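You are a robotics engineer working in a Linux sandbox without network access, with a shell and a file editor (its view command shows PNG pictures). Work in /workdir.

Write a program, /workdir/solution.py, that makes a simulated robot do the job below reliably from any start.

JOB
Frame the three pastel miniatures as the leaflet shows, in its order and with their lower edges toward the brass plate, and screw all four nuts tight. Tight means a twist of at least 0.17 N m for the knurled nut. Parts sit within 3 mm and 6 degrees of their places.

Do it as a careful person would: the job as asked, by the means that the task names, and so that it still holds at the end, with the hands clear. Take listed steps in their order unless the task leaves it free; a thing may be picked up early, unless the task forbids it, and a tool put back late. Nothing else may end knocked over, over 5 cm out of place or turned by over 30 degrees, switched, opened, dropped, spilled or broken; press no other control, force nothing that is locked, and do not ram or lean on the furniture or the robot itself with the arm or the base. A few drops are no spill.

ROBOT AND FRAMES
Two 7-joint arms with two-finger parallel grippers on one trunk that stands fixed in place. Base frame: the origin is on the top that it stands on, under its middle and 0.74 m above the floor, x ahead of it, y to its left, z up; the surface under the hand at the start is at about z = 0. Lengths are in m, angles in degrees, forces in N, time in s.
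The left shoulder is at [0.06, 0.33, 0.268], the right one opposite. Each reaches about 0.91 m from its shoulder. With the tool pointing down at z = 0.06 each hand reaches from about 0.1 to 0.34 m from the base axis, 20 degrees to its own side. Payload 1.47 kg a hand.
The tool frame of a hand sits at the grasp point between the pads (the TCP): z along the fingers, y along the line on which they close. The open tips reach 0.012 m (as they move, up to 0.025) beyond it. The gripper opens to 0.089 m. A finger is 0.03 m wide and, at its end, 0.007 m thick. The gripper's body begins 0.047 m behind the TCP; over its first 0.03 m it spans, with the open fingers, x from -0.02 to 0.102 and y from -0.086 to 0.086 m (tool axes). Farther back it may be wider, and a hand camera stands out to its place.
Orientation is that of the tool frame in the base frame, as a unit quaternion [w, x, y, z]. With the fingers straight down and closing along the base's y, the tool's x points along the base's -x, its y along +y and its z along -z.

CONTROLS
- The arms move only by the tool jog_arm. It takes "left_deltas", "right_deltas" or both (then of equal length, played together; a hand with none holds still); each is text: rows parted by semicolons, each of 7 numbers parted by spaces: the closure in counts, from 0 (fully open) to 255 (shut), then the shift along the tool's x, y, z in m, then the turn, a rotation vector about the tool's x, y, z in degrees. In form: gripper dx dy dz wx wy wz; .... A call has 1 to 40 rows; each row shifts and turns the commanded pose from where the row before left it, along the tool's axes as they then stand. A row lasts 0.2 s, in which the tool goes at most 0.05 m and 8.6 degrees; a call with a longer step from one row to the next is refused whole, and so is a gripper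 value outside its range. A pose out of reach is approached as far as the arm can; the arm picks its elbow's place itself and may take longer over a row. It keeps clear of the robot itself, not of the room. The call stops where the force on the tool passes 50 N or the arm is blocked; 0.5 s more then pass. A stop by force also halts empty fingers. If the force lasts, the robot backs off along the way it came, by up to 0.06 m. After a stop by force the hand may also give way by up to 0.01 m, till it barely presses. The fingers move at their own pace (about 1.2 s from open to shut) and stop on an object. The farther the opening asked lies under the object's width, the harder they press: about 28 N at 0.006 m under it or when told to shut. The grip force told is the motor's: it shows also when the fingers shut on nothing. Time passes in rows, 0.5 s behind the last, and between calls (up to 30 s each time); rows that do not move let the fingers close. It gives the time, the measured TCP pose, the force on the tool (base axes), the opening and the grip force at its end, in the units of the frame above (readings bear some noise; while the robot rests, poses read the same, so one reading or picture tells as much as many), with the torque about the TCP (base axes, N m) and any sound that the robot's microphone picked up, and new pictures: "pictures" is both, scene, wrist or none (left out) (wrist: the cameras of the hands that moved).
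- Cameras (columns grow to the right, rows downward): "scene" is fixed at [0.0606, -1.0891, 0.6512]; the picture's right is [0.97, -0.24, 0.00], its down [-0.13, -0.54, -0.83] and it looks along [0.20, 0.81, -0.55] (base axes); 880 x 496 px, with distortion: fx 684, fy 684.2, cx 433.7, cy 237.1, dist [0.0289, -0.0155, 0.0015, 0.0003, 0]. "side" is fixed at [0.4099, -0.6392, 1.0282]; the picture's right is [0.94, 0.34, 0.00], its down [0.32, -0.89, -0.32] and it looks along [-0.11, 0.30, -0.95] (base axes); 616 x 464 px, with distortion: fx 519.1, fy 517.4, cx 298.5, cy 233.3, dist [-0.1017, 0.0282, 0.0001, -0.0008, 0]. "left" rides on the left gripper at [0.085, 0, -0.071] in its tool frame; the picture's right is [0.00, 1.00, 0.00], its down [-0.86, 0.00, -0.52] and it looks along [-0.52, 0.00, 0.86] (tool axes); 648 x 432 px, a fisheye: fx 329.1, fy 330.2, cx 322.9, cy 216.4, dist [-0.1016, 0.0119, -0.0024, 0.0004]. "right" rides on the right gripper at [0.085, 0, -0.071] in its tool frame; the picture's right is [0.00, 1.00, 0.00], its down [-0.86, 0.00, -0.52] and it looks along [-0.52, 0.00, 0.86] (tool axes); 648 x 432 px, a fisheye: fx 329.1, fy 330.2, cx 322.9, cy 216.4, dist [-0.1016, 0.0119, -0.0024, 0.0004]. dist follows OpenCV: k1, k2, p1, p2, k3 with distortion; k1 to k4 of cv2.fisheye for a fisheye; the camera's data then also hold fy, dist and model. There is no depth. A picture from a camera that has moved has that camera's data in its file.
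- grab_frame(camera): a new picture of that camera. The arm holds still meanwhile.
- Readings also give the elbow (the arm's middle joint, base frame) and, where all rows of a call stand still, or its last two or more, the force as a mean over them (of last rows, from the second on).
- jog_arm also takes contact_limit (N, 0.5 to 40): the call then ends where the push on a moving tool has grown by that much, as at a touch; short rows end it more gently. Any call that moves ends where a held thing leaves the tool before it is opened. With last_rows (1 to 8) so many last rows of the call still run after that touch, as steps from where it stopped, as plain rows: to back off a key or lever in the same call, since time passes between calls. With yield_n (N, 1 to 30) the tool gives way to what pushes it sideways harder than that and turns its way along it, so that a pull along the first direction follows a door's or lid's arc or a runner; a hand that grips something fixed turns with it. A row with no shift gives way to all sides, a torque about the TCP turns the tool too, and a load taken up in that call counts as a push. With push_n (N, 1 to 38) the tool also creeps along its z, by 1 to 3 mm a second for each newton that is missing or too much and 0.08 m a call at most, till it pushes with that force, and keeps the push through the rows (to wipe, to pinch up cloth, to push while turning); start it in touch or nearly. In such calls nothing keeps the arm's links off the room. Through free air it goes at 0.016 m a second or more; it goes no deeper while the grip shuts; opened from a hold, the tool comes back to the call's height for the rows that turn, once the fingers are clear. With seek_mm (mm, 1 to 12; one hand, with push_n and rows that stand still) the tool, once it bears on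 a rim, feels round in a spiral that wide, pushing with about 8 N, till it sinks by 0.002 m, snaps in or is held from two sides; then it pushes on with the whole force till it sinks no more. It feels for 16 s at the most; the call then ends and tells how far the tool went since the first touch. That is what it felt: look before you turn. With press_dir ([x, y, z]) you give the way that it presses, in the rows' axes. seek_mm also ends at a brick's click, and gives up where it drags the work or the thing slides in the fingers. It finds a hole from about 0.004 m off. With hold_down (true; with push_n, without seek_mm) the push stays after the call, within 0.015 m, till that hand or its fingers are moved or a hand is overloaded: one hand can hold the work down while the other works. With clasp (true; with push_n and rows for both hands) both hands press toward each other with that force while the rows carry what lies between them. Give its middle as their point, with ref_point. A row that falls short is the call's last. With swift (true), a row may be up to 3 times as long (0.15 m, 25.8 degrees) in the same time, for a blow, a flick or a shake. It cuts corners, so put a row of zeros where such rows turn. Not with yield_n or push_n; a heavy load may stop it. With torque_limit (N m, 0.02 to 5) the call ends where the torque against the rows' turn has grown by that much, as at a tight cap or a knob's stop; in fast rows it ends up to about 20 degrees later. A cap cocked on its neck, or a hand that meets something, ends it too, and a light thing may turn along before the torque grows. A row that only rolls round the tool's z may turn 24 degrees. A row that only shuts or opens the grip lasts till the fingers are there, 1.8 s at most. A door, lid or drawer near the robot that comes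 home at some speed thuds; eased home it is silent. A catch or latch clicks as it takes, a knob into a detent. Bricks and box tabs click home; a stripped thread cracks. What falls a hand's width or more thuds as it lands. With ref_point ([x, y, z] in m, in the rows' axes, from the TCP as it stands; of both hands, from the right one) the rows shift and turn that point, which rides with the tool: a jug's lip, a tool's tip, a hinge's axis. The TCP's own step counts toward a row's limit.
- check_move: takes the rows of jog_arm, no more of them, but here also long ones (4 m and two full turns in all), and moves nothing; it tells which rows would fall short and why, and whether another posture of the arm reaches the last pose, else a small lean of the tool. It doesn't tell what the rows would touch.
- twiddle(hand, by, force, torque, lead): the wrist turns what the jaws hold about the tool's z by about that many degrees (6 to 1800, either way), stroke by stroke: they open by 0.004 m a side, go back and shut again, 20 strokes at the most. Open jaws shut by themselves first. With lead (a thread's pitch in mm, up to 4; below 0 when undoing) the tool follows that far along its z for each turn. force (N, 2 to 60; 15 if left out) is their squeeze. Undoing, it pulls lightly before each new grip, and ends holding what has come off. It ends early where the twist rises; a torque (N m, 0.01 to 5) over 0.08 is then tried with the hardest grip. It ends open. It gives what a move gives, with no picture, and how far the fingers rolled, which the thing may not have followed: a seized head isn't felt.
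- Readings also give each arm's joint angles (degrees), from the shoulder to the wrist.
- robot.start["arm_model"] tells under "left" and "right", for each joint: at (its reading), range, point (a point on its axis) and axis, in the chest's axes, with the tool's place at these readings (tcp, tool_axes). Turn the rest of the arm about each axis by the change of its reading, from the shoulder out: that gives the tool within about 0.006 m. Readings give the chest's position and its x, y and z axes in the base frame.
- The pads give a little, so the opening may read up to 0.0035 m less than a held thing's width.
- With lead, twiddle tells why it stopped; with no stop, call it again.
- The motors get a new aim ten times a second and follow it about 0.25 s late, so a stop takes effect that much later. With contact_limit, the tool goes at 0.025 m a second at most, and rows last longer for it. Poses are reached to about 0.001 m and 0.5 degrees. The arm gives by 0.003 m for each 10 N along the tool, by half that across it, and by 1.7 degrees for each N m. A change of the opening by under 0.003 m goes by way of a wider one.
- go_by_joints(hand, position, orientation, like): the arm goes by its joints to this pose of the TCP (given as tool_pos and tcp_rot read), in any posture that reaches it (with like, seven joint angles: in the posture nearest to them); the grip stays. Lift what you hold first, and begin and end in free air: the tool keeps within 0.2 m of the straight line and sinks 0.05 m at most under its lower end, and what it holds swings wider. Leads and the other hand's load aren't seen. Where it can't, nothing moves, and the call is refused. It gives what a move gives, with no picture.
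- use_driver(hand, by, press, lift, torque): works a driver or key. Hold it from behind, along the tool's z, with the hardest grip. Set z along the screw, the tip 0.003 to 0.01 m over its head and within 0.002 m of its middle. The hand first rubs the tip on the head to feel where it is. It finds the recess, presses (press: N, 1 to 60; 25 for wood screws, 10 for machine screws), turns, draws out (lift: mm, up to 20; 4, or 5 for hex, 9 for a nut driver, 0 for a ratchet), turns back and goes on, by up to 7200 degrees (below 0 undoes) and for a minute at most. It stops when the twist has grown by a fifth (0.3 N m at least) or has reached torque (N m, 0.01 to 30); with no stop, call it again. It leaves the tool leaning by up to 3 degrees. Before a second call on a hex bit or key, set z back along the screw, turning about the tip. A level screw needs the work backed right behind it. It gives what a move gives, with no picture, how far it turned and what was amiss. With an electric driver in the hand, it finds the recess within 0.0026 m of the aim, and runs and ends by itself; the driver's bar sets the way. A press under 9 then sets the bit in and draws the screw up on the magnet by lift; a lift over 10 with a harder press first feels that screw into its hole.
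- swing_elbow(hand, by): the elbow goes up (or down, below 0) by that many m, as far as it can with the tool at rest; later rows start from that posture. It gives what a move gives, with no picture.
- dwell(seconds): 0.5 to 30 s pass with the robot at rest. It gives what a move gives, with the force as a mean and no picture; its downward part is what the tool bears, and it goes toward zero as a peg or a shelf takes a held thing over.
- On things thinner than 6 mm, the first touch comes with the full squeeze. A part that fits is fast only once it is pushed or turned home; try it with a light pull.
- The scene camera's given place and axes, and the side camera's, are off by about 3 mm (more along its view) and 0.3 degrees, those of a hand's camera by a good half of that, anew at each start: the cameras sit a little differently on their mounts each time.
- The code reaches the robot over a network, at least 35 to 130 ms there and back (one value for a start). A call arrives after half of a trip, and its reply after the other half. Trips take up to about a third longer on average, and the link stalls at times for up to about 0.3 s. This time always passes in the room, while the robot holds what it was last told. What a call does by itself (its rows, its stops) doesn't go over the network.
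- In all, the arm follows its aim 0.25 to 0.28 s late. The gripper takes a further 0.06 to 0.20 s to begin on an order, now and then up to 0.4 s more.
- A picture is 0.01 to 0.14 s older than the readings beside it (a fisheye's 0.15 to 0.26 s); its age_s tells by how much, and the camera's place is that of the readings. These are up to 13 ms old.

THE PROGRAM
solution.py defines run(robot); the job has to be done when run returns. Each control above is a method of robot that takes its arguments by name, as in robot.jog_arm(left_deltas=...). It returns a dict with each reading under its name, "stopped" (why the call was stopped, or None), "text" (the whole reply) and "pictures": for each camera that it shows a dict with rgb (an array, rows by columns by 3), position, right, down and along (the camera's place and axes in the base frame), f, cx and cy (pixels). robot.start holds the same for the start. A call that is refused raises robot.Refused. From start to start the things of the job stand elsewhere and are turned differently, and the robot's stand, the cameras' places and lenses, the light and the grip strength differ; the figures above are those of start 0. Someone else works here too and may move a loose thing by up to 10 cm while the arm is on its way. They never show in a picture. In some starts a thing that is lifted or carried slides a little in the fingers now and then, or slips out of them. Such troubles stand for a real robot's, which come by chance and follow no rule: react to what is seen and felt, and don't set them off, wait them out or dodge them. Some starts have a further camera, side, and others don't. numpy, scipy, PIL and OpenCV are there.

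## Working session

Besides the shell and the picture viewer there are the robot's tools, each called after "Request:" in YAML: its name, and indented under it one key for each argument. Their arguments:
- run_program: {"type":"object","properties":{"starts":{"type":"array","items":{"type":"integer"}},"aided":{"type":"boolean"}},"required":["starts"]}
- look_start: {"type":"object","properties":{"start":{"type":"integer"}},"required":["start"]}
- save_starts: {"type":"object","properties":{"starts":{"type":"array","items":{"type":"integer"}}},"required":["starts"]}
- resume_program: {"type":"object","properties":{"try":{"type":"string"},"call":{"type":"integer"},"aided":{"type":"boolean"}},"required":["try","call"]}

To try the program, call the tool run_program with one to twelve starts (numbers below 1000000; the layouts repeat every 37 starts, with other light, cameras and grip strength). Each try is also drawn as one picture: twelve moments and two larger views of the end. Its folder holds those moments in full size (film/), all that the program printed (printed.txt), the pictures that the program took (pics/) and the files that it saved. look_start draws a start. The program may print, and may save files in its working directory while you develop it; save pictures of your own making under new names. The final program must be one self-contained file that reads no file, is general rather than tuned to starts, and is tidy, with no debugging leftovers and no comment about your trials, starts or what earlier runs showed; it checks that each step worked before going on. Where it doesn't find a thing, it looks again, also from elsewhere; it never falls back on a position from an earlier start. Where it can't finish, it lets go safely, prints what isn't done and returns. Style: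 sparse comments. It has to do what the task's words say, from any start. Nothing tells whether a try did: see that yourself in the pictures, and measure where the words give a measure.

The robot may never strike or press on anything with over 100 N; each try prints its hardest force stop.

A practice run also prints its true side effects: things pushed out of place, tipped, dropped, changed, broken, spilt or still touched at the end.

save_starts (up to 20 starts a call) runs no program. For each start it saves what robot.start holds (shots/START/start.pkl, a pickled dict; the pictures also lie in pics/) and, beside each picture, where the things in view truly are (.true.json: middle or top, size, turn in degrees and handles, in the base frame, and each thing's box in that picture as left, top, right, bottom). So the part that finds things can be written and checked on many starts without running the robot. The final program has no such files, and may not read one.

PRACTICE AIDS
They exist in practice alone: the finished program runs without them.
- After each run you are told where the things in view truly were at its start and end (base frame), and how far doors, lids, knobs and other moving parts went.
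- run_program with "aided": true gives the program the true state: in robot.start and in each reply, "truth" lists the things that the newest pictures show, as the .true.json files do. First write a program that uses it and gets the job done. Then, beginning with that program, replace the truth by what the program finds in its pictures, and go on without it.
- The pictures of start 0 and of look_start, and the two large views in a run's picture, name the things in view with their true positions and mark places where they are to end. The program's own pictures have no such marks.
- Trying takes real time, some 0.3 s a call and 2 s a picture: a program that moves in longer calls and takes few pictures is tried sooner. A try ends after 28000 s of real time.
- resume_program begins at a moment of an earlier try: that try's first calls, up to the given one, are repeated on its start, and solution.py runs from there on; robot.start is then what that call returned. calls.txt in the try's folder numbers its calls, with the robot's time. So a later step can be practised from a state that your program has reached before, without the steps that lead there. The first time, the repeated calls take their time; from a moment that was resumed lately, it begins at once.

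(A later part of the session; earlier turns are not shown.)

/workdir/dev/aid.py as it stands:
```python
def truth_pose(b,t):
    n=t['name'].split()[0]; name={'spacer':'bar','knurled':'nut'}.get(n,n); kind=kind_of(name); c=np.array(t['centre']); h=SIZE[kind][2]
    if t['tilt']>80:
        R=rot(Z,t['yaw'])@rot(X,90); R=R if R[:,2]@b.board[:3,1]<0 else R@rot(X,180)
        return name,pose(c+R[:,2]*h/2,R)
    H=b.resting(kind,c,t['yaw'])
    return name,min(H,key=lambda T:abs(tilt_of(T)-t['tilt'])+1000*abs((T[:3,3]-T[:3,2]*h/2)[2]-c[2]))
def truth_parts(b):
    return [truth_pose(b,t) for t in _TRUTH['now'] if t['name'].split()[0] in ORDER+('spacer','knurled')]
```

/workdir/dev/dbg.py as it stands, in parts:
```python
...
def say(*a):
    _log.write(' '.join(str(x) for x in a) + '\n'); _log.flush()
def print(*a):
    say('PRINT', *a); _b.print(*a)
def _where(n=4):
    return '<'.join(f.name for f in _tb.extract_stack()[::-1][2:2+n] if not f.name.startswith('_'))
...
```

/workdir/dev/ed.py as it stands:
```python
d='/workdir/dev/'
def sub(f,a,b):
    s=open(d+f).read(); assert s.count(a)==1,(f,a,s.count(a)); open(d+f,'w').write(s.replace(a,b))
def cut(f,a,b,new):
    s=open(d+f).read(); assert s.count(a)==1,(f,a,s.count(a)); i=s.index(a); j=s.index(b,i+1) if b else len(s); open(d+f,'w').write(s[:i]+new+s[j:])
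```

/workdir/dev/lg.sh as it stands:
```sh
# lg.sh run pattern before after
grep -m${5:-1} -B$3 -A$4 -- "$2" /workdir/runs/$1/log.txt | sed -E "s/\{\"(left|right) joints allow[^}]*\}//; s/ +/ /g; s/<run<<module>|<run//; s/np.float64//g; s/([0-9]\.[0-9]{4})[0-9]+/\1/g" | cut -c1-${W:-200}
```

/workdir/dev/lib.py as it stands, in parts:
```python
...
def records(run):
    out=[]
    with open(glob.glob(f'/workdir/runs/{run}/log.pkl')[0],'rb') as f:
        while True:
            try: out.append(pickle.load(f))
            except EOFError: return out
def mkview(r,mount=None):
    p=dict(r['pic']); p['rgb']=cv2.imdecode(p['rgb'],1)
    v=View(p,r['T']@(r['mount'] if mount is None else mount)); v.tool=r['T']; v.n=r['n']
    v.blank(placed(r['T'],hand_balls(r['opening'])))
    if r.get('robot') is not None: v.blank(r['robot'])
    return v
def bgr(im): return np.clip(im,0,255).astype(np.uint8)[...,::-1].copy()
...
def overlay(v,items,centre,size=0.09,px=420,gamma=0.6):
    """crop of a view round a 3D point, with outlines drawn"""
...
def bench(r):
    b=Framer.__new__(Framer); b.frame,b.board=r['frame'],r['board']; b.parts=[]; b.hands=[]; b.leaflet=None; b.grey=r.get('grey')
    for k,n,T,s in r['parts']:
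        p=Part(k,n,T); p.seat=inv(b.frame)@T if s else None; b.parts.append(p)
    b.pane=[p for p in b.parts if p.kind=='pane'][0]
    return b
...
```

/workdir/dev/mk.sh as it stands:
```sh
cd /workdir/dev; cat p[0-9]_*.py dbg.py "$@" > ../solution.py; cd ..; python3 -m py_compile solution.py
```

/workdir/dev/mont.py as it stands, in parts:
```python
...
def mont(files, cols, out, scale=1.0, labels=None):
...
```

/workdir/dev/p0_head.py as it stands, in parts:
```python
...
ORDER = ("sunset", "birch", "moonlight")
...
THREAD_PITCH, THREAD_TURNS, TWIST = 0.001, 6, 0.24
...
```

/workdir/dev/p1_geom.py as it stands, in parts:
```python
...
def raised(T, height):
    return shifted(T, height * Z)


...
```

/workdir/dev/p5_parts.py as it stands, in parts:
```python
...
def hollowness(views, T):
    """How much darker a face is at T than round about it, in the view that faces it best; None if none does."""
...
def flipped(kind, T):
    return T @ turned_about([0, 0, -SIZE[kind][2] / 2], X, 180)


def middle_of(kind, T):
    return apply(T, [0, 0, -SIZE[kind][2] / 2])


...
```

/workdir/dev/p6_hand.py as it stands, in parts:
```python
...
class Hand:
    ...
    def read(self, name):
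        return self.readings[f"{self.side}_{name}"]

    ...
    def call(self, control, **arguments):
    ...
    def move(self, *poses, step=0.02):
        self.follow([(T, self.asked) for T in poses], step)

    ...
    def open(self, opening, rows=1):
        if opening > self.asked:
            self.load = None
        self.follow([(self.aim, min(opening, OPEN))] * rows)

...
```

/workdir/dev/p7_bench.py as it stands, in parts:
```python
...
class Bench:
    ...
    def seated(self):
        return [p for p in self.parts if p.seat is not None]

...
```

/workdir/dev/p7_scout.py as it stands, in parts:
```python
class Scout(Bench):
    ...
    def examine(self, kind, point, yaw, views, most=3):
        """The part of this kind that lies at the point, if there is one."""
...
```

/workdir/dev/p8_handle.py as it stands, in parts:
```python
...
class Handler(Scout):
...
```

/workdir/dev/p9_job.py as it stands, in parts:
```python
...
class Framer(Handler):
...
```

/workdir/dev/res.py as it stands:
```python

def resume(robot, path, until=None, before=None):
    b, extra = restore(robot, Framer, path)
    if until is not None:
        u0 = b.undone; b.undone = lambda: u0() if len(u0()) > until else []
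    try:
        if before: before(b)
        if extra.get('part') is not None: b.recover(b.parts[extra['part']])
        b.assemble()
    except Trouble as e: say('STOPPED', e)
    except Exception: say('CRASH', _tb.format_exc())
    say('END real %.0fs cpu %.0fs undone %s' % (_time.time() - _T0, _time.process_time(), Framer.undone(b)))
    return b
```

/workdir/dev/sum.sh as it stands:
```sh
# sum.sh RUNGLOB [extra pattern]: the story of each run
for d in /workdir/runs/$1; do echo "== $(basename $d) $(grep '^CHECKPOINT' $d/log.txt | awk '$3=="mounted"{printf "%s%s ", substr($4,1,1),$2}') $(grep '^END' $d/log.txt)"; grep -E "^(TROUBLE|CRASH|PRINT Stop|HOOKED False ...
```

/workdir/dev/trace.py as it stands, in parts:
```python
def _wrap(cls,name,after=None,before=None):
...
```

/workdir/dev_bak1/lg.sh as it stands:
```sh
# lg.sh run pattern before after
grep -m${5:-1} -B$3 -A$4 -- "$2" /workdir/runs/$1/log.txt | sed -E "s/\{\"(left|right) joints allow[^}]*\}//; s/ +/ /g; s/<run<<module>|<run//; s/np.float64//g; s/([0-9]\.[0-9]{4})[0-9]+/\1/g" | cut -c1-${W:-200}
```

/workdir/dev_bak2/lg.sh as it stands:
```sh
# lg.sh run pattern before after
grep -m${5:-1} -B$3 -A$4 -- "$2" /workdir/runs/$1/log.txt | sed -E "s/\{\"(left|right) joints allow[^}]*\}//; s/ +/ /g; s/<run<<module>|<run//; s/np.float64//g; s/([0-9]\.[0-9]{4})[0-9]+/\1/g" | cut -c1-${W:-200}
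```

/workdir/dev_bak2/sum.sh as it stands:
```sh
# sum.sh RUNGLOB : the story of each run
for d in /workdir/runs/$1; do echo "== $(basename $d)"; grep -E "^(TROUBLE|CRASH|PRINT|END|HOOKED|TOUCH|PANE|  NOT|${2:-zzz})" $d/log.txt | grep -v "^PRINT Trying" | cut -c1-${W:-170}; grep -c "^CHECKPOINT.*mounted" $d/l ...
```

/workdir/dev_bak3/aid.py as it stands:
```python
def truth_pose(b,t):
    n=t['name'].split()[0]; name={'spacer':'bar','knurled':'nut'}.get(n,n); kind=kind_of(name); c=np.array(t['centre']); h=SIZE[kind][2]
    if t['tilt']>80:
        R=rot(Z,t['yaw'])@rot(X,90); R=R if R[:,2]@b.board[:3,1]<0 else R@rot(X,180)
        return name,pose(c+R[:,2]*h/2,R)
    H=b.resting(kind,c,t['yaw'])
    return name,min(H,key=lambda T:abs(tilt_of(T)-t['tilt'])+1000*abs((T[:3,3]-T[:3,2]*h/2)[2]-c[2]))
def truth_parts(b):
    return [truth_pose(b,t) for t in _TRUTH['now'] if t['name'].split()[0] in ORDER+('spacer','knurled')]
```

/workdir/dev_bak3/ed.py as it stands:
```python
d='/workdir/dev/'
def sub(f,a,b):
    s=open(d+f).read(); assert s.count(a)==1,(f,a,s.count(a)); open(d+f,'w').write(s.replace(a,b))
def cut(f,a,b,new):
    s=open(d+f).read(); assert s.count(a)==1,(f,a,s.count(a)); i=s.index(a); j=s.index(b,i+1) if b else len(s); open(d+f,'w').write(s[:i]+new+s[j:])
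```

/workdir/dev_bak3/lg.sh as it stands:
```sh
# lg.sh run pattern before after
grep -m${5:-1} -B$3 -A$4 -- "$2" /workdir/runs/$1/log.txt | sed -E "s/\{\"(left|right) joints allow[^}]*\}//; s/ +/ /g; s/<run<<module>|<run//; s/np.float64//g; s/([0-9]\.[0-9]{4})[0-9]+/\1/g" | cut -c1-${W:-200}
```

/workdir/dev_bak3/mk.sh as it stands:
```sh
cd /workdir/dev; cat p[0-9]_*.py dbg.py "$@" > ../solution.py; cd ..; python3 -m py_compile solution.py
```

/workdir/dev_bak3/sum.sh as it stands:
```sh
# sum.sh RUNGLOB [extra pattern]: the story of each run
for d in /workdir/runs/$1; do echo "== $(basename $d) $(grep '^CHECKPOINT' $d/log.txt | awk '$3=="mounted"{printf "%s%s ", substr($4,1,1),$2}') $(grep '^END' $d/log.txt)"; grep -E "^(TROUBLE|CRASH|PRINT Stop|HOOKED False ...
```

```bash
cd /workdir/dev && python3 - <<'E'
from ed import *
sub('res.py',"u0 = b.undone; b.undone = lambda: u0() if len(u0()) > until else []","u0 = Framer.undone; Framer.undone = lambda s: u0(s) if len(u0(s)) > until else []")
E
cat > fast.py <<'E'

def _tighten(self, hand, nut, turns):
    hand.call("twiddle", hand=hand.side, by=200.0, force=15, torque=TWIST, lead=1.0)
    hand.aim, hand.asked = hand.pose, hand.read("opening")
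    hand.move(raised(hand.aim, 0.06), step=0.015); nut.tight = True
    nut.seat = raised(nut.seat, 0.0055); nut.T = self.frame @ nut.seat
Handler.tighten = _tighten
E
cat > drops.py <<'E'

import os as _os, zlib as _zlib
_rng = np.random.default_rng(_zlib.crc32(_os.getcwd().encode())); _DROPS = collections.Counter(); _MOST = {'miniature': 3, 'bar': 4, 'nut': 6}
_call1 = Hand.call
def _dropcall(self, control, **kw):
    key = self.side + '_deltas'
    if control == 'jog_arm' and self.load and set(kw) == {key} and _DROPS[self.load.kind] < _MOST.get(self.load.kind, 0):
        rows = kw[key].split('; ')
        if _rng.random() < len(rows) * 0.03 and len(rows) > 3 and 'carry' in _where(8):
            i = _rng.integers(len(rows) // 3, len(rows)); _DROPS[self.load.kind] += 1
            rows += [rows[0].split()[0] + ' 0 0 0 0 0 0'] * 3
            rows[i:] = [' '.join([str(max(0, int(r.split()[0]) - 55))] + r.split()[1:]) for r in rows[i:]]
            say('INJECT drop', self.load.name, i, len(rows)); kw = {key: '; '.join(rows[:40])}
    return _call1(self, control, **kw)
Hand.call = _dropcall
_wrap(Scout, 'look_round', after=lambda s, r, *a: say('  truth', [(t['name'][:3], (1000 * np.array(t['centre'])).round().astype(int).tolist(), t['tilt']) for t in _TRUTH.get('now', []) if t['name'].split()[0] in ORDER + ('spacer', 'knurled') and (t['tilt'] > 1 or t['centre'][2] > 0.02) and not any(np.linalg.norm(p.middle - t['centre']) < 0.004 for p in s.seated())]))
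E
sh mk.sh trace.py fast.py drops.py
```

```text
(no output)
```

Request:
run_program:
  starts: [0,3,12,27,20,24]
  aided: true

```text
start 0: the program ran to its end; ended at 1256 s after 650 calls; force stops 0; side effects: none; picture: runs/028_start0/film.png
truly, at the start (base frame, m): sunset miniature middle [0.184, -0.234, 0.011], turned -121.0 degrees; birch miniature middle [0.252, -0.145, 0.016], turned -100.0 degrees; moonlight miniature middle [0.288, -0.25, 0.016], turned -90.0 degrees; spacer bar middle [0.444, -0.559, 0.017], turned -103.0 degrees; spacer bar middle [0.265, -0.446, 0.017], turned 31.0 degrees; acrylic pane middle [0.373, 0.025, 0.04], turned 0.0 degrees; knurled nut middle [0.441, -0.408, 0.018], turned -7.0 degrees; knurled nut middle [0.208, -0.348, 0.008], turned 40.0 degrees; knurled nut middle [0.192, -0.539, 0.008], turned -121.0 degrees; knurled nut middle [0.296, -0.593, 0.018], turned -168.0 degrees; frame back middle [0.428, -0.25, 0.03], turned -90.0 degrees; leaflet middle [0.643, -0.252, 0.133], turned -92.0 degrees; framing work board middle [0.373, -0.25, 0.019], turned -90.0 degrees
truly, at the end (base frame, m): sunset miniature middle [0.432, -0.179, 0.028], turned -90.0 degrees; birch miniature middle [0.433, -0.25, 0.028], turned -90.0 degrees; moonlight miniature middle [0.432, -0.322, 0.028], turned -90.0 degrees; spacer bar middle [0.538, -0.27, 0.009], turned 97.0 degrees; spacer bar middle [0.429, -0.131, 0.032], turned 90.0 degrees; acrylic pane middle [0.373, 0.025, 0.04], turned 0.0 degrees; knurled nut middle [0.441, -0.408, 0.018], turned -7.0 degrees; knurled nut middle [0.208, -0.348, 0.008], turned 40.0 degrees; knurled nut middle [0.192, -0.539, 0.008], turned -121.0 degrees; knurled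 nut middle [0.296, -0.593, 0.018], turned -168.0 degrees
Trying again: the moonlight is not where it was seen.
Trying again: the moonlight slipped out of the fingers.
Trying again: the moonlight slipped out of the fingers.
Trying again: the bar slipped out of the fingers.
Trying again: the bar slipped out of the fingers.
Trying again: the bar is not where it was seen.
Trying again: no hand could get at the bar.
Trying again: the bar slipped out of the fingers.
Trying again: no hand could get at the bar.
Trying again: no hand could get at the bar.
Trying again: no hand could get at the bar.
Trying again: no hand could get at the bar.
Trying again: no hand could get at the bar.
Trying again: no hand could get at the bar.
Trying again: no hand could get at the bar.
Trying again: no hand could get at the bar.
Trying again: no hand could get at the bar.
Trying again: no hand could get at the bar.
Trying again: no hand could get at the bar.
Stopped: the bar could not be put in. Not done: bar, pane, nut, nut, nut, nut.

start 3: the program ran to its end; ended at 1083 s after 501 calls; force stops 0; side effects: none; picture: runs/028_start3/film.png
truly, at the start (base frame, m): sunset miniature middle [0.216, 0.034, 0.014], turned -102.0 degrees; birch miniature middle [0.341, 0.519, 0.016], turned -175.0 degrees; moonlight miniature middle [0.126, -0.072, 0.006], turned 61.0 degrees; spacer bar middle [0.434, -0.196, 0.017], turned 54.0 degrees; spacer bar middle [0.34, -0.202, 0.017], turned 6.0 degrees; acrylic pane middle [0.373, 0.425, 0.04], turned 0.0 degrees; knurled nut middle [0.177, 0.171, 0.008], turned -69.0 degrees; knurled nut middle [0.257, -0.132, 0.018], turned 16.0 degrees; knurled nut middle [0.311, 0.225, 0.018], turned -121.0 degrees; knurled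 nut middle [0.224, -0.221, 0.018], turned -117.0 degrees; frame back middle [0.428, 0.15, 0.03], turned -90.0 degrees; framing work board middle [0.373, 0.15, 0.019], turned -90.0 degrees; leaflet middle [0.652, 0.131, 0.133], turned -90.0 degrees
truly, at the end (base frame, m): sunset miniature middle [0.432, 0.222, 0.028], turned -90.0 degrees; birch miniature middle [0.432, 0.149, 0.028], turned -90.0 degrees; moonlight miniature middle [0.432, 0.078, 0.028], turned -90.0 degrees; spacer bar middle [0.51, 0.125, 0.019], turned -29.0 degrees; spacer bar middle [0.469, 0.116, 0.039], turned -82.0 degrees; acrylic pane middle [0.373, 0.425, 0.04], turned 0.0 degrees; knurled nut middle [0.177, 0.171, 0.008], turned -69.0 degrees; knurled nut middle [0.257, -0.132, 0.018], turned 16.0 degrees; knurled nut middle [0.311, 0.225, 0.018], turned -121.0 degrees; knurled nut middle [0.224, -0.221, 0.018], turned -117.0 degrees
Trying again: the sunset slipped out of the fingers.
Trying again: the birch slipped out of the fingers.
Trying again: the bar slipped out of the fingers.
Trying again: the bar slipped out of the fingers.
Trying again: the fingers met something on their way to the bar.
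Trying again: the bar is not where it was seen.
Trying again: the fingers met something on their way to the bar.
Trying again: the bar needs another grip.
Trying again: the fingers met something on their way to the bar.
Trying again: the bar needs another grip.
Trying again: the fingers met something on their way to the bar.
Trying again: the bar is not where it was seen.
Stopped: the bar could not be put in. Not done: bar, bar, pane, nut, nut, nut, nut.

start 12: the program ran to its end; ended at 1285 s after 789 calls; force stops 0; side effects: none; picture: runs/028_start12/film.png
truly, at the start (base frame, m): sunset miniature middle [0.439, -0.442, 0.011], turned -150.0 degrees; birch miniature middle [0.322, -0.264, 0.016], turned -62.0 degrees; moonlight miniature middle [0.535, -0.37, 0.016], turned -126.0 degrees; spacer bar middle [0.81, -0.484, 0.017], turned 42.0 degrees; spacer bar middle [0.488, -0.552, 0.007], turned 9.0 degrees; acrylic pane middle [0.317, -0.072, 0.04], turned 45.0 degrees; knurled nut middle [0.805, -0.337, 0.013], turned -35.0 degrees; knurled nut middle [0.755, -0.488, 0.018], turned 80.0 degrees; knurled nut middle [0.619, -0.501, 0.018], turned -9.0 degrees; knurled nut middle [0.646, -0.596, 0.018], turned 140.0 degrees; leaflet middle [0.698, -0.079, 0.133], turned -45.0 degrees; framing work board middle [0.511, -0.267, 0.019], turned -45.0 degrees; frame back middle [0.55, -0.228, 0.03], turned -45.0 degrees
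truly, at the end (base frame, m): sunset miniature middle [0.501, -0.175, 0.028], turned -46.0 degrees; birch miniature middle [0.551, -0.226, 0.028], turned -45.0 degrees; moonlight miniature middle [0.602, -0.277, 0.028], turned -46.0 degrees; spacer bar middle [0.631, -0.313, 0.032], turned -46.0 degrees; spacer bar middle [0.465, -0.144, 0.032], turned -46.0 degrees; acrylic pane middle [0.548, -0.228, 0.04], turned -46.0 degrees; knurled nut middle [0.664, -0.282, 0.055], turned 171.0 degrees; knurled nut middle [0.6, -0.345, 0.055], turned -126.0 degrees; knurled nut middle [0.433, -0.175, 0.055], turned 151.0 degrees; knurled nut middle [0.531, -0.483, 0.023], turned -162.0 degrees
Trying again: the birch slipped out of the fingers.
Trying again: the bar slipped out of the fingers.
Trying again: the nut slipped out of the fingers.
Trying again: the nut slipped out of the fingers.
Trying again: the nut slipped out of the fingers.
Trying again: the nut slipped out of the fingers.
Trying again: the nut needs another grip.
Trying again: the nut needs another grip.
Trying again: the nut needs another grip.
Trying again: the nut needs another grip.
Trying again: the nut needs another grip.
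Trying again: the nut needs another grip.
Trying again: the nut needs another grip.
Trying again: the nut needs another grip.
Trying again: the nut needs another grip.
Stopped: the nut could not be put in. Not done: nut.

start 27: the program ran to its end; ended at 572 s after 309 calls; force stops 0; side effects: none; picture: runs/028_start27/film.png
truly, at the start (base frame, m): sunset miniature middle [0.609, -0.583, 0.015], turned -114.0 degrees; birch miniature middle [0.391, -0.267, 0.016], turned -45.0 degrees; moonlight miniature middle [0.413, -0.549, 0.006], turned 49.0 degrees; spacer bar middle [0.745, -0.523, 0.017], turned 46.0 degrees; spacer bar middle [0.59, -0.43, 0.017], turned 78.0 degrees; acrylic pane middle [0.317, -0.072, 0.04], turned 45.0 degrees; knurled nut middle [0.747, -0.344, 0.018], turned -125.0 degrees; knurled nut middle [0.431, -0.416, 0.012], turned -146.0 degrees; knurled nut middle [0.309, -0.3, 0.012], turned -46.0 degrees; knurled nut middle [0.459, -0.476, 0.008], turned 64.0 degrees; leaflet middle [0.688, -0.064, 0.133], turned -46.0 degrees; frame back middle [0.55, -0.228, 0.03], turned -45.0 degrees; framing work board middle [0.511, -0.267, 0.019], turned -45.0 degrees
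truly, at the end (base frame, m): sunset miniature middle [0.502, -0.174, 0.028], turned -45.0 degrees; birch miniature middle [0.553, -0.225, 0.028], turned -45.0 degrees; moonlight miniature middle [0.536, -0.429, 0.028], turned -1.0 degrees; spacer bar middle [0.745, -0.523, 0.017], turned 46.0 degrees; spacer bar middle [0.59, -0.43, 0.017], turned 78.0 degrees; acrylic pane middle [0.317, -0.072, 0.04], turned 45.0 degrees; knurled nut middle [0.747, -0.344, 0.018], turned -125.0 degrees; knurled nut middle [0.431, -0.416, 0.012], turned -146.0 degrees; knurled nut middle [0.309, -0.3, 0.012], turned -46.0 degrees; knurled nut middle [0.459, -0.476, 0.008], turned 64.0 degrees
Trying again: the sunset slipped out of the fingers.
Trying again: the birch slipped out of the fingers.
Trying again: the moonlight slipped out of the fingers.
Trying again: the moonlight is not where it was seen.
Stopped: no loose moonlight is to be seen. Not done: moonlight, bar, bar, pane, nut, nut, nut, nut.

start 20: the program ran to its end; ended at 634 s after 384 calls; force stops 0; side effects: none; picture: runs/028_start20/film.png
truly, at the start (base frame, m): sunset miniature middle [0.214, -0.391, 0.013], turned -2.0 degrees; birch miniature middle [0.289, -0.284, 0.016], turned -50.0 degrees; moonlight miniature middle [0.275, -0.078, 0.016], turned 153.0 degrees; spacer bar middle [0.143, -0.582, 0.007], turned -167.0 degrees; spacer bar middle [0.393, -0.56, 0.017], turned 162.0 degrees; acrylic pane middle [0.373, 0.025, 0.04], turned 0.0 degrees; knurled nut middle [0.464, -0.555, 0.018], turned -54.0 degrees; knurled nut middle [0.212, -0.583, 0.012], turned 41.0 degrees; knurled nut middle [0.483, -0.506, 0.018], turned -151.0 degrees; knurled nut middle [0.236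, -0.513, 0.018], turned -70.0 degrees; frame back middle [0.428, -0.25, 0.03], turned -90.0 degrees; leaflet middle [0.643, -0.242, 0.133], turned -89.0 degrees; framing work board middle [0.373, -0.25, 0.019], turned -90.0 degrees
truly, at the end (base frame, m): sunset miniature middle [0.139, -0.35, 0.006], turned -2.0 degrees; birch miniature middle [0.289, -0.284, 0.016], turned -50.0 degrees; moonlight miniature middle [0.275, -0.078, 0.016], turned 153.0 degrees; spacer bar middle [0.143, -0.582, 0.007], turned -167.0 degrees; spacer bar middle [0.393, -0.56, 0.017], turned 162.0 degrees; acrylic pane middle [0.373, 0.025, 0.04], turned 0.0 degrees; knurled nut middle [0.464, -0.555, 0.018], turned -54.0 degrees; knurled nut middle [0.212, -0.583, 0.012], turned 41.0 degrees; knurled nut middle [0.483, -0.506, 0.018], turned -151.0 degrees; knurled nut middle [0.236, -0.513, 0.018], turned -70.0 degrees
Trying again: the sunset is not where it was seen.
Trying again: no hand could get at the sunset.
Trying again: no hand could get at the sunset.
Trying again: no hand could get at the sunset.
Trying again: no hand could get at the sunset.
Trying again: no hand could get at the sunset.
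Trying again: no hand could get at the sunset.
Trying again: no hand could get at the sunset.
Trying again: no hand could get at the sunset.
Trying again: no hand could get at the sunset.
Stopped: the sunset could not be put in. Not done: sunset, birch, moonlight, bar, bar, pane, nut, nut, nut, nut.

start 24: the program ran to its end; ended at 1289 s after 773 calls; force stops 0; side effects: none; picture: runs/028_start24/film.png
truly, at the start (base frame, m): sunset miniature middle [0.308, 0.043, 0.016], turned -136.0 degrees; birch miniature middle [0.162, 0.153, 0.006], turned -31.0 degrees; moonlight miniature middle [0.149, 0.007, 0.006], turned 11.0 degrees; spacer bar middle [0.391, -0.224, 0.017], turned -156.0 degrees; spacer bar middle [0.287, -0.221, 0.017], turned 163.0 degrees; acrylic pane middle [0.373, 0.425, 0.04], turned 0.0 degrees; knurled nut middle [0.275, 0.128, 0.018], turned -2.0 degrees; knurled nut middle [0.197, -0.129, 0.008], turned 29.0 degrees; knurled nut middle [0.317, 0.222, 0.018], turned 167.0 degrees; knurled nut middle [0.339, -0.083, 0.018], turned -93.0 degrees; frame back middle [0.428, 0.15, 0.03], turned -90.0 degrees; framing work board middle [0.373, 0.15, 0.019], turned -90.0 degrees; leaflet middle [0.644, 0.128, 0.133], turned -90.0 degrees
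truly, at the end (base frame, m): sunset miniature middle [0.426, 0.221, 0.028], turned -88.0 degrees; birch miniature middle [0.428, 0.149, 0.028], turned -89.0 degrees; moonlight miniature middle [0.43, 0.077, 0.028], turned -88.0 degrees; spacer bar middle [0.084, -0.19, 0.007], turned -135.0 degrees; spacer bar middle [0.433, 0.255, 0.039], turned -88.0 degrees; acrylic pane middle [0.373, 0.425, 0.04], turned 0.0 degrees; knurled nut middle [0.275, 0.128, 0.018], turned -2.0 degrees; knurled nut middle [0.197, -0.129, 0.008], turned 29.0 degrees; knurled nut middle [0.317, 0.222, 0.018], turned 166.0 degrees; knurled nut middle [0.339, -0.083, 0.018], turned -93.0 degrees
Trying again: the left hand fell short.
Trying again: the bar slipped out of the fingers.
Trying again: the bar slipped out of the fingers.
Trying again: the left hand fell short.
Trying again: the bar does not go into its seat.
Trying again: the bar does not go into its seat.
Trying again: the bar does not go into its seat.
Trying again: the bar does not go into its seat.
Trying again: the bar does not go into its seat.
Trying again: the bar does not go into its seat.
Trying again: the bar does not go into its seat.
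Stopped: the bar could not be put in. Not done: bar, bar, pane, nut, nut, nut, nut.
```

```bash
cd /workdir && W=170 sh dev/lg.sh 028_start20 "MOUNT sunset" 2 48 | grep -v "view "; sh dev/sum.sh '028*' | grep "=="
```

```text
PANE [ 0.45 0.22 -0. 0. -0. -0.02] BOARD [ 0.35 -0.01 0. -0. 0. 0.04] True
CHECKPOINT 46 surveyed
MOUNT sunset
 r jog #47 86s [ 0.4286 -0.5461 0.1978] o0.0889 F [0.9, 0.3, 0.8] follow<open<reach_for
 r go_ #48 90s [ 0.2199 -0.3917 0.1086] o0.0889 F [0.2, 0.2, 0.6] [ 1 -45 -21 171 -18 68 -2] swing<go<reach_for
 r jog #51 92s [ 0.2193 -0.4415 0.1197] o0.0889 F [0.8, -1.2, 0.4] follow<move<sidestep
 located sunset off [-0.9 0.3 -0.4] yaw -2/-2 tilt 16/16
 loose bir[ 289 -284 16] sun[ 213 -391 13]t16 moo[274 -77 16] nut[ 464 -555 18] nut[ 483 -506 18] nut[ 236 -513 18] nut[ 211 -583 13]t33 bar[ 393 -560 17] bar[ 142 -582 6
 r jog #54 101s [ 0.2194 -0.4411 0.1195] o0.0889 F [0.0, -0.3, 1.0] follow<open<take
 r jog #55 102s [ 0.2151 -0.3894 0.0569] o0.0889 F [-0.2, 0.5, 1.1] follow<move<take
TROUBLE in locate the sunset is not where it was seen
PRINT Trying again: the sunset is not where it was seen.
CHECKPOINT 57 recover sunset
 r jog #58 105s [ 0.2207 -0.3908 0.0802] o0.0889 F [0.6, 0.4, -0.8] follow<move<withdraw
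 r jog #59 106s [ 0.2183 -0.3927 0.1251] o0.0889 F [-0.3, -0.9, -0.4] follow<move<withdraw
 > look_round
 r go_ #60 108s [ 0.2077 -0.2944 0.1373] o0.0889 F [0.9, 0.5, 0.3] [ 40 -84 -29 178 -29 85 71] swing<go<look_from
 r go_ #63 112s [ 0.2082 -0.294 0.2378] o0.0889 F [0.2, 0.3, -0.8] [ 46 -78 -18 162 -18 95 72] swing<go<look_from
 r go_ #64 114s [ 0.2278 -0.3592 0.3082] o0.0889 F [0.4, 0.2, 0.9] [-10 -64 0 148 0 96 142] swing<go<look_from
 r go_ #65 115s [ 0.2276 -0.359 0.2075] o0.0889 F [0.1, -0.3, 0.6] [ -9 -69 0 166 0 83 143] swing<go<look_from
 r go_ #68 118s [ 0.2993 -0.4345 0.1372] o0.0889 F [-0.4, -0.8, -0.3] [-25 -36 1 164 1 52 128] swing<go<look_from
 loose bir[ 289 -284 16] moo[274 -77 16] nut[ 464 -555 18] nut[ 483 -506 18] nut[ 236 -513 18] nut[ 213 -583 13]t36 bar[ 393 -560 17] bar[ 142 -582 6] sun[ 138 -350 5]
 perched; missing [] sunset 0.94 off [-0.9 0.2 -0.5] yaw -2/-2 tilt 0/0
MOUNT sunset
 > look_round
 r go_ #71 128s [ 0.1674 -0.6544 0.2055] o0.0889 F [-0.6, 0.6, 0.0] [-73 -24 1 144 1 60 64] swing<go<<genexpr>
 r go_ #72 130s [-0.1506 -0.6937 0.2597] o0.0889 F [0.1, 0.6, -0.9] [-118 -10 -2 123 0 68 0] swing<go<<genexpr>
 l go_ #73 133s [0.5777 0.1788 0.206 ] o0.0887 F [-0.4, 0.4, 0.0] [ 16 9 0 112 0 52 -19] swing<go<look_from
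 l go_ #74 136s [ 0.2558 -0.2782 0.1248] o0.0887 F [-0.7, 0.0, -0.5] [ 71 29 2 100 1 36 -39] swing<go<look_from
 l go_ #77 139s [ 0.2556 -0.278 0.1843] o0.0887 F [0.2, 0.1, -1.1] [ 70 24 2 97 1 44 -39] swing<go<look_from
 l go_ #78 140s [ 0.4063 -0.1819 0.2117] o0.0887 F [0.4, -0.6, -0.7] [ 64 15 -11 110 22 33 -53] swing<go<look_from
 l go_ #79 142s [ 0.2087 -0.2343 0.1714] o0.0887 F [-0.1, -0.7, -0.8] [ 91 11 -15 126 17 14 -49] swing<go<look_from
 l go_ #80 143s [ 0.2093 -0.235 0.1122] o0.0887 F [-0.2, -0.2, 0.3] [ 87 19 -9 127 31 6 -62] swing<go<look_from
 loose bir[ 289 -284 16] moo[274 -77 16] nut[ 464 -555 18] nut[ 483 -506 18] nut[ 236 -513 18] nut[ 213 -583 13]t36 bar[ 393 -560 17] bar[ 142 -582 6] sun[ 138 -350 5]
 perched; missing [] sunset 0.94 off [-0.9 0.2 -0.5] yaw -2/-2 tilt 0/0
 > look_round
 l go_ #83 149s [ 0.2082 -0.2345 0.1719] o0.0887 F [0.7, 0.3, 0.3] [ 94 11 -18 126 19 14 -51] swing<go<look_from
 l go_ #84 150s [ 0.3887 -0.1852 0.2088] o0.0887 F [0.3, -0.2, -0.2] [ 67 14 -12 112 22 32 -38] swing<go<look_from
 l go_ #85 152s [ 0.2176 -0.2745 0.1805] o0.0887 F [0.6, 0.4, 0.5] [ 74 22 1 101 -1 42 -9] swing<go<look_from
 l go_ #86 154s [ 0.218 -0.2751 0.1215] o0.0887 F [-0.3, -0.7, -0.2] [ 74 27 2 104 -1 34 -9] swing<go<look_from
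 l go_ #89 156s [ 0.218 -0.275 0.1822] o0.0887 F [-0.3, 0.0, 0.0] [ 73 22 2 101 -1 42 -9] swing<go<look_from
 l go_ #90 159s [ 0.4274 -0.1882 0.237 ] o0.0887 F [0.0, 0.0, -1.6] [ 56 26 -3 82 3 64 -71] swing<go<look_from
== 028_start0 s78 b108 m210 b378  END real 1857s cpu 469s undone ['bar', 'pane', 'nut', 'nut', 'nut', 'nut']
== 028_start12 s79 b134 m164 b194 b249 p300 n329 n491 n520  END real 1902s cpu 219s undone ['nut']
== 028_start20  END real 852s cpu 145s undone ['sunset', 'birch', 'moonlight', 'bar', 'bar', 'pane', 'nut', 'nut', 'nut', 'nut']
== 028_start24 s117 b147 m177  END real 1988s cpu 190s undone ['bar', 'bar', 'pane', 'nut', 'nut', 'nut', 'nut']
== 028_start27 s123 b178  END real 968s cpu 250s undone ['moonlight', 'bar', 'bar', 'pane', 'nut', 'nut', 'nut', 'nut']
== 028_start3 s120 b175 m208  END real 1685s cpu 501s undone ['bar', 'bar', 'pane', 'nut', 'nut', 'nut', 'nut']
```

```bash
cd /workdir && W=170 sh dev/lg.sh 028_start24 "fell short" 8 3 2 | grep -v "view "; W=170 sh dev/lg.sh 028_start24 "does not go into" 14 1 | grep -v "view ";  grep -E "^(INJ|  truth|TROUBLE|  not sit|CHECKPOINT)" runs/028_start24/log.txt | cut -c1-170 | head -30
```

```text
 gauged sunset [ 0.1 0.2 0.24 0.34 -0. 0. ] off [-0.4 0.2 0.1] yaw -90/-90 tilt 0/0
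 l jog #73 123s [0.432 0.2213 0.0546] o0.0540 F [-0.3, -1.1, -0.6] follow<move<line_up
 l jog #74 124s [0.4318 0.2213 0.0484] o0.0540 F [0.1, 1.2, -0.4] TOUCH feel<insert
 l jog #75 126s [0.4321 0.2213 0.0484] o0.0540 F [-0.9, 0.4, 7.2] press<insert
 l jog #76 127s [0.432 0.2214 0.0484] o0.0540 F [-0.7, -0.2, 3.2] follow<move<insert
 l jog #77 128s [0.4319 0.2214 0.0484] o0.0615 F [0.5, -0.9, 0.6] follow<open<let_go
 l jog #78 130s [0.431 0.2214 0.1284] o0.0615 F [-1.0, 0.4, -1.1] follow<move<let_go
TROUBLE in insert the left hand fell short
PRINT Trying again: the left hand fell short.
CHECKPOINT 78 recover sunset
 > look_round
 l go_ #79 132s [0.4073 0.2815 0.1378] o0.0615 F [-0.5, 0.3, 0.3] [ 8 -15 0 149 0 46 8] swing<go<look_from
 l jog #331 583s [0.4078 0.2682 0.0796] o0.0181 F [-0.5, -0.2, -0.3] follow<move<line_up
 l jog #332 584s [0.409 0.2688 0.0763] o0.0181 F [2.2, 1.1, 1.4] TOUCH feel<insert
 l jog #333 588s [0.4091 0.2693 0.0753] o0.0181 F [-0.6, -0.9, 7.5] press<insert
 l jog #334 590s [0.41 0.2684 0.1069] o0.0181 F [0.0, 0.2, 0.0] follow<move<insert
 l jog #335 592s [0.4099 0.2686 0.1065] o0.0181 F [-0.2, 0.1, -0.6] follow<move<carry
 gauged bar [-0.05 -0.06 -0.13 -0.08 -0.02 0.02] off [-0.4 -0.4 0.6] yaw -90/-90 tilt 0/0
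 l jog #338 594s [0.4082 0.2699 0.0884] o0.0181 F [0.5, 0.0, -0.2] follow<move<line_up
 gauged bar [ 0.05 0.08 0.17 0.1 -0.01 0.02] off [ 0.1 -0.2 0.8] yaw -90/-90 tilt 0/0
 l jog #341 596s [0.4077 0.269 0.0808] o0.0181 F [-0.5, -0.1, 0.2] follow<move<line_up
 l jog #342 598s [0.4079 0.2691 0.0759] o0.0181 F [1.0, 2.2, 1.4] TOUCH feel<insert
 l jog #343 602s [0.4081 0.2695 0.0753] o0.0181 F [0.5, 0.6, 7.0] press<insert
 l jog #344 604s [0.4071 0.2684 0.107 ] o0.0181 F [-0.7, -0.5, 0.4] follow<move<insert
TROUBLE in insert the bar does not go into its seat
PRINT Trying again: the bar does not go into its seat.
CHECKPOINT 51 surveyed
TROUBLE in insert the left hand fell short
CHECKPOINT 78 recover sunset
CHECKPOINT 117 mounted sunset
CHECKPOINT 147 mounted birch
CHECKPOINT 177 mounted moonlight
INJECT drop bar 23 31
TROUBLE in insert the bar slipped out of the fingers
CHECKPOINT 193 recover bar
INJECT drop bar 25 31
TROUBLE in insert the bar slipped out of the fingers
CHECKPOINT 218 recover bar
TROUBLE in insert the left hand fell short
CHECKPOINT 259 recover bar
INJECT drop bar 20 35
TROUBLE in lay_down the bar slipped out of the fingers
TROUBLE in insert the bar does not go into its seat
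CHECKPOINT 344 recover bar
INJECT drop bar 20 35
TROUBLE in lay_down the bar slipped out of the fingers
TROUBLE in insert the bar does not go into its seat
CHECKPOINT 431 recover bar
TROUBLE in insert the bar does not go into its seat
CHECKPOINT 493 recover bar
TROUBLE in lay_down the left hand fell short
TROUBLE in insert the bar does not go into its seat
CHECKPOINT 575 recover bar
TROUBLE in insert the bar does not go into its seat
CHECKPOINT 637 recover bar
TROUBLE in insert the bar does not go into its seat
```

```bash
cd /workdir && for r in 27 24 3; do echo == $r; grep -E "^(INJ|  truth|TROUBLE|  not sit|  perched|  loc|    view.*look_round)" runs/028_start$r/log.txt | sed -E 's/^    view ([0-9]+) .*/v\1/' | tr '\n' '|' | sed -E 's/\|(v[0-9]+)/ \1/g; s/\|/\n/g' | cut -c1-190 | awk '/INJECT drop (moon|bar)/{f=1} f' | head -24; done
```

```text
== 27
INJECT drop moonlight 9 21
TROUBLE in insert the moonlight slipped out of the fingers v47 v48 v49
  perched; missing ['bar'] nut 0.60 off [109.4 157.2  34. ] yaw -135/-146 tilt 92/30
TROUBLE in locate the moonlight is not where it was seen v52 v53 v54
  perched; missing ['moonlight', 'bar'] nut 0.87 off [0.2 0.4 0.3] yaw -44/-146 tilt 31/30 v60 v61 v62
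  perched; missing ['moonlight', 'bar'] nut 0.87 off [ 0.5 -3.   3.2] yaw -104/-146 tilt 86/30 v77 v78 v79
  perched; missing ['moonlight', 'bar'] nut 0.87 off [-0.  -0.2  0.7] yaw -45/-146 tilt 30/30
== 24
INJECT drop bar 23 31
TROUBLE in insert the bar slipped out of the fingers v44 v45 v46
  perched; missing [] bar 0.85 off [-0.5 -0.6 -0.3] yaw -73/107 tilt 1/0
  located bar off [-0.5 -0.1 -0.5] yaw -17/163 tilt 0/0
  located bar off [-0.1 -0.4 -0.5] yaw -17/163 tilt 0/0
INJECT drop bar 25 31
TROUBLE in insert the bar slipped out of the fingers v50 v51 v52
  perched; missing ['bar'] bar 0.85 off [-0.5 -0.6 -0.3] yaw -73/107 tilt 1/0
  located bar off [-0.4 -0.  -0.3] yaw -73/107 tilt 1/0
  located bar off [-0.2 -0.2  0.2] yaw -73/107 tilt 1/0
TROUBLE in insert the left hand fell short
INJECT drop bar 20 35
TROUBLE in lay_down the bar slipped out of the fingers v60 v61 v62
  perched; missing ['bar'] sunset 0.82 off [-0.4 -0.6 -0.5] yaw -90/-90 tilt 0/0
  located bar off [-0.2  0.  -0.5] yaw -53/-53 tilt 0/0
  located bar off [-0.  -0.2 -0.5] yaw -53/-53 tilt 0/0
TROUBLE in insert the bar does not go into its seat
INJECT drop bar 20 35
TROUBLE in lay_down the bar slipped out of the fingers v77 v78 v79
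  perched; missing ['bar'] sunset 0.82 off [ 0.7 -0.1 -0.5] yaw -90/-89 tilt 0/0
  located bar off [-0.1  0.2 -0.5] yaw -54/126 tilt 0/0
  located bar off [ 0.   0.2 -0.5] yaw -54/126 tilt 0/0
TROUBLE in insert the bar does not go into its seat v95 v96 v97
  perched; missing ['bar'] bar 0.89 off [-0.7  0.4 -0.5] yaw 45/-135 tilt 0/0
== 3
INJECT drop bar 18 33
TROUBLE in insert the bar slipped out of the fingers v48 v49 v50
  perched; missing [] bar 0.72 off [ 1.  -7.7  0. ] yaw 4/-130 tilt 0/90
  located bar off [-0.2 -0.2 -0.5] yaw 6/6 tilt 0/0
  located bar off [-0.  -0.1 -0.5] yaw 6/6 tilt 0/0
INJECT drop bar 17 29
TROUBLE in insert the bar slipped out of the fingers v54 v55 v56
  perched; missing ['bar'] bar 0.72 off [ 1.  -7.7  0. ] yaw 4/-22 tilt 0/90
  located bar off [ 0.1 -0.6  0. ] yaw 3/-22 tilt 0/90
  located bar off [ 0.2 -0.6  0. ] yaw 3/-22 tilt 0/90
TROUBLE in take the fingers met something on their way to the bar v60 v61 v62
  perched; missing ['bar'] bar 0.79 off [ 0.3 -0.4  0.2] yaw -82/-83 tilt 7/9
TROUBLE in locate the bar is not where it was seen v65 v66 v67
  perched; missing ['bar'] birch 0.80 off [-0.1  0.9 -0.5] yaw -90/-90 tilt 0/0
  located bar off [ 0.1 -0.3  0. ] yaw 3/-26 tilt 0/90
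  located bar off [ 0.  -0.3  0. ] yaw 3/-26 tilt 0/90
TROUBLE in take the fingers met something on their way to the bar v76 v77 v78
  perched; missing ['bar'] bar 0.71 off [ 0.  -0.1  0.8] yaw -82/-82 tilt 5/8
  located bar off [0.2 1.8 0.2] yaw -84/-82 tilt 21/8
TROUBLE in take the bar needs another grip v81 v82 v83
  perched; missing ['bar'] birch 0.80 off [-0.1  0.9 -0.5] yaw -90/-90 tilt 0/0
  located bar off [-0.1 -0.9  0. ] yaw 3/-27 tilt 0/90
  located bar off [-0.  -0.8  0. ] yaw 3/-27 tilt 0/90
TROUBLE in take the fingers met something on their way to the bar v92 v93 v94
```

```bash
cd /workdir && cat > /tmp/a.py <<'E'
exec(open('/workdir/dev/lib.py').read())
ims=[]
for run,idx in (('028_start27',(47,48,49)),('028_start24',(50,51,52)),('028_start3',(54,55,56))):
    R=records(run)
    for i in idx: ims.append(bgr(mkview(R[i]).rgb)[:300,60:590])
    print(run,[(t['name'][:4],t['centre'],t['yaw'],t['tilt']) for t in R[idx[0]]['truth'] if t['name'].split()[0] in ('spacer','moonlight')])
mont(ims,3,'/workdir/v/a.png',1,list(range(9)))
E
python3 /tmp/a.py
```

```text
028_start27 [('moon', [0.536, -0.429, 0.028], -1.0, 18), ('spac', [0.745, -0.523, 0.017], 46.0, 0), ('spac', [0.59, -0.43, 0.017], 78.0, 0)]
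028_start24 [('moon', [0.432, 0.077, 0.028], -90.0, 0), ('spac', [0.454, 0.214, 0.04], 107.0, 0), ('spac', [0.438, 0.256, 0.039], -90.0, 122)]
028_start3 [('moon', [0.432, 0.078, 0.028], -90.0, 0), ('spac', [0.51, 0.126, 0.019], -22.0, 90), ('spac', [0.468, 0.119, 0.039], -83.0, 13)]
```

View /workdir/v/a.png

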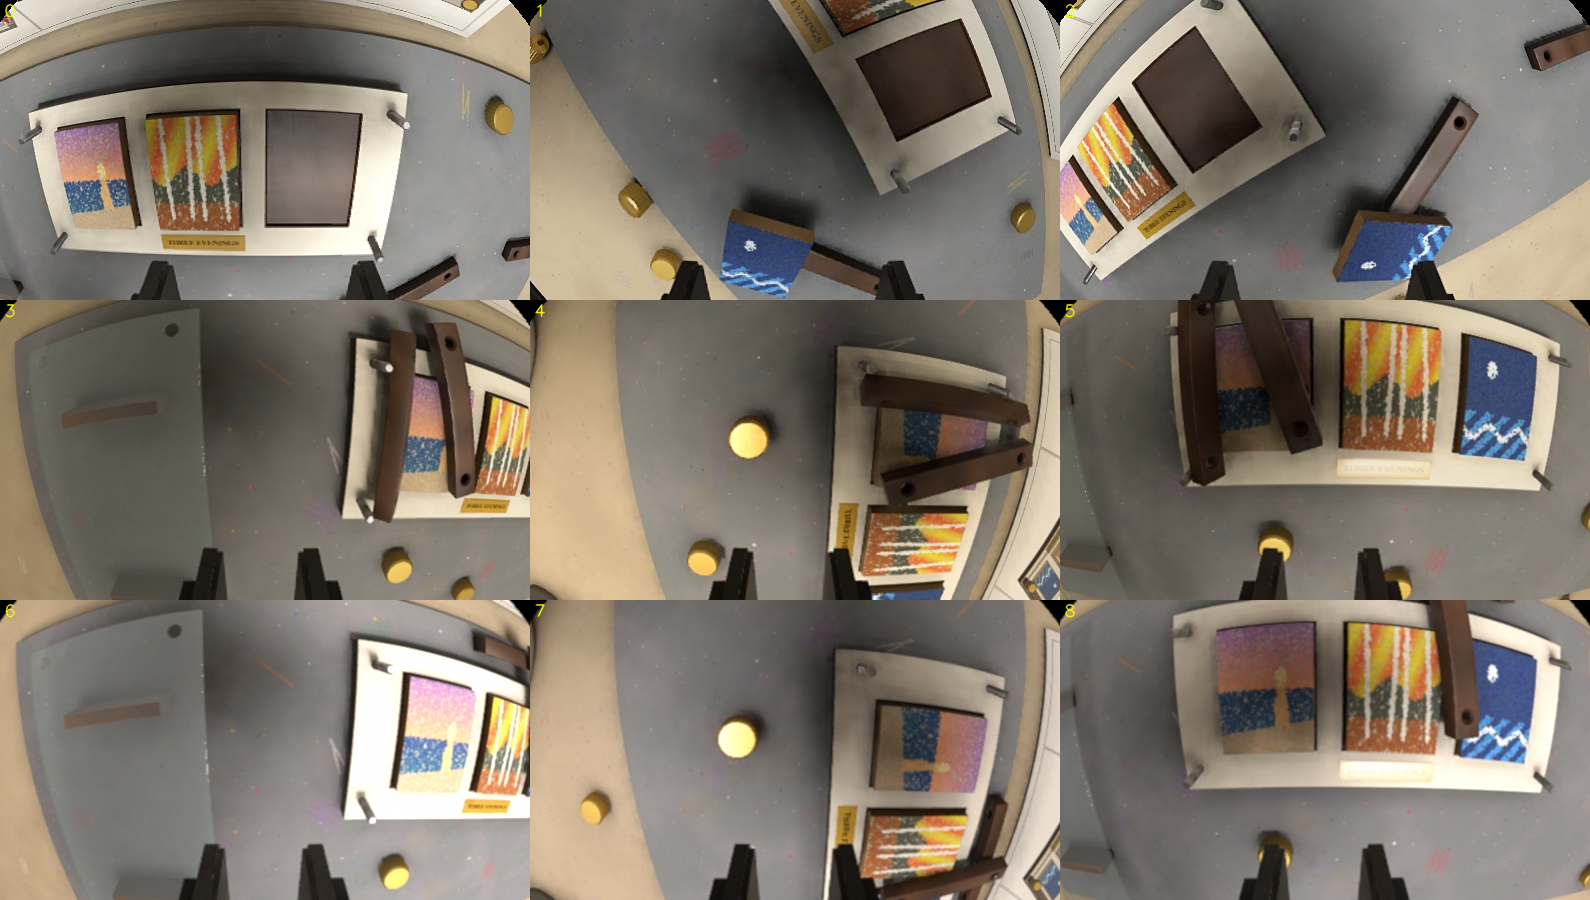

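```bash
cd /workdir && grep -E "^(INJ|TROUBLE|  perched|  loc|  loose|    view)" runs/028_start12/log.txt | sed -E 's/^    view ([0-9]+) .*/v\1/' | tr '\n' '|' | sed -E 's/\|(v[0-9]+)/ \1/g; s/\|/\n/g' | cut -c1-190 | tail -14;  echo; grep -E "^(INJ|TROUBLE|  perched|  loc|  > drag|TOOK|    . jog.*drag)" runs/028_start0/log.txt | cut -c1-150 | sed -n '19,48p'
```

```text
  loose nut[ 531 -484   23]t90
  perched; missing [] nut 0.82 off [-0.2 -0.5 -0. ] yaw -86/-162 tilt 90/90 v181 v182
  located nut off [-0.3 -0.4 -0.6] yaw 133/-162 tilt 90/90
  loose nut[ 531 -483   22]t90
TROUBLE in take the nut needs another grip v183 v184 v185
  loose nut[ 531 -484   23]t90
  perched; missing [] nut 0.80 off [-0.2 -0.6  0.1] yaw -73/-162 tilt 90/90 v186 v187 v188
  loose nut[ 531 -483   23]t89
  perched; missing [] nut 0.80 off [-0.1 -0.5 -0.1] yaw 117/-162 tilt 89/90 v189 v190
  located nut off [-0.2 -0.4 -0.6] yaw 134/-162 tilt 90/90
  loose nut[ 531 -483   22]t90
TROUBLE in take the nut needs another grip v191 v192 v193
  loose nut[ 531 -483   23]t90
  perched; missing [] nut 0.85 off [-0.4 -0.5 -0.1] yaw 107/-162 tilt 90/90

INJECT drop moonlight 3 9
TROUBLE in insert the moonlight slipped out of the fingers
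  perched; missing [] moonlight 0.95 off [ 0.1 -0.  -0.4] yaw -93/-93 tilt 0/0
  located moonlight off [-0.2  0.3 -0.7] yaw -93/-93 tilt 0/0
  located moonlight off [-0.2  0.2 -0.4] yaw -93/-93 tilt 0/0
TOOK moonlight right 0 0.5 True
  located bar off [ 0.1 -0.2 -0.5] yaw 77/-102 tilt 0/0
  located bar off [ 0.2 -0.1 -0.5] yaw 77/-102 tilt 0/0
TOOK bar right 0 0.5 True
INJECT drop bar 15 29
TROUBLE in insert the bar slipped out of the fingers
  perched; missing [] bar 0.70 off [-89.   53.6  32.6] yaw -90/97 tilt 52/90
  located bar off [ 0.1 -0.3 -0.5] yaw 31/31 tilt 0/0
  located bar off [ 0.1 -0.2 -0.5] yaw 31/31 tilt 0/0
TOOK bar right 0 0.5 True
INJECT drop bar 12 27
TROUBLE in insert the bar slipped out of the fingers
  perched; missing [] bar 0.61 off [75.7 58.1 20.5] yaw -72/127 tilt 15/165
  perched; missing [] bar 0.85 off [-0.3 -0.4  0.5] yaw -53/127 tilt 16/165
TROUBLE in take the bar is not where it was seen
  perched; missing [] bar 0.85 off [-0.3 -0.4  0.5] yaw -53/127 tilt 16/165
  perched; missing [] bar 0.85 off [-0.3 -0.4  0.5] yaw -53/127 tilt 16/165
  > drag
TROUBLE in take no hand could get at the bar
  perched; missing [] bar 0.74 off [ 0.1 -0.5 -0. ] yaw -1/97 tilt 0/90
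  located bar off [-0.1  0.3 -0.6] yaw -53/127 tilt 14/165
  located bar off [-0.2  0.1 -0.3] yaw -53/127 tilt 14/165
TOOK bar right 0 0.5 True
INJECT drop bar 8 15
TROUBLE in insert the bar slipped out of the fingers
```

```bash
cd /workdir && cat > /tmp/a.py <<'E'
exec(open('/workdir/dev/lib.py').read())
R=records('028_start12'); ims=[]
for i in range(186,191):
    r=R[i]; T=[p[2] for p in r['parts'] if p[0]=='nut' and not p[3] and p[2] is not None]
    print(i,r['tag'][:30],[t[:3,2] for t in T])
T=[p[2] for p in R[189]['parts'] if p[0]=='nut' and not p[3]][0]
for i in range(186,191): ims.append(overlay(mkview(R[i]),[(T,nut_outline,(0,0,255))],middle_of('nut',T),0.04,300))
mont(ims,5,'/workdir/v/a.png',1,list(range(186,191)))
b=bench(R[189]); V=[mkview(R[i]) for i in range(186,191)]
for vs in (V[:3],V[3:],V):
    p=b.examine('nut',middle_of('nut',T),0,vs,6); print(p.T[:3,2],p.support,[hollowness(vs,e) for e in (p.T,flipped('nut',p.T))])
E
python3 /tmp/a.py
```

```text
186 look<look_from<<genexpr><look_ [array([-0.303,  0.953, -0.002])]
187 look<look_from<<genexpr><look_ [array([-0.303,  0.953, -0.002])]
188 look<look_from<<genexpr><look_ [array([-0.303,  0.953, -0.002])]
189 look<take<mount<assemble [array([-0.338,  0.941,  0.014])]
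190 look<take<mount<assemble [array([-0.338,  0.941,  0.014])]
[-0.308  0.951  0.02 ] 0.8276423357993453 [None, np.float32(0.22831297)]
[-0.302  0.953  0.002] 0.9343631746750145 [np.float32(0.020964146), None]
[-0.33   0.944  0.004] 0.8331660889097949 [np.float32(0.023103237), np.float32(0.23201418)]
```

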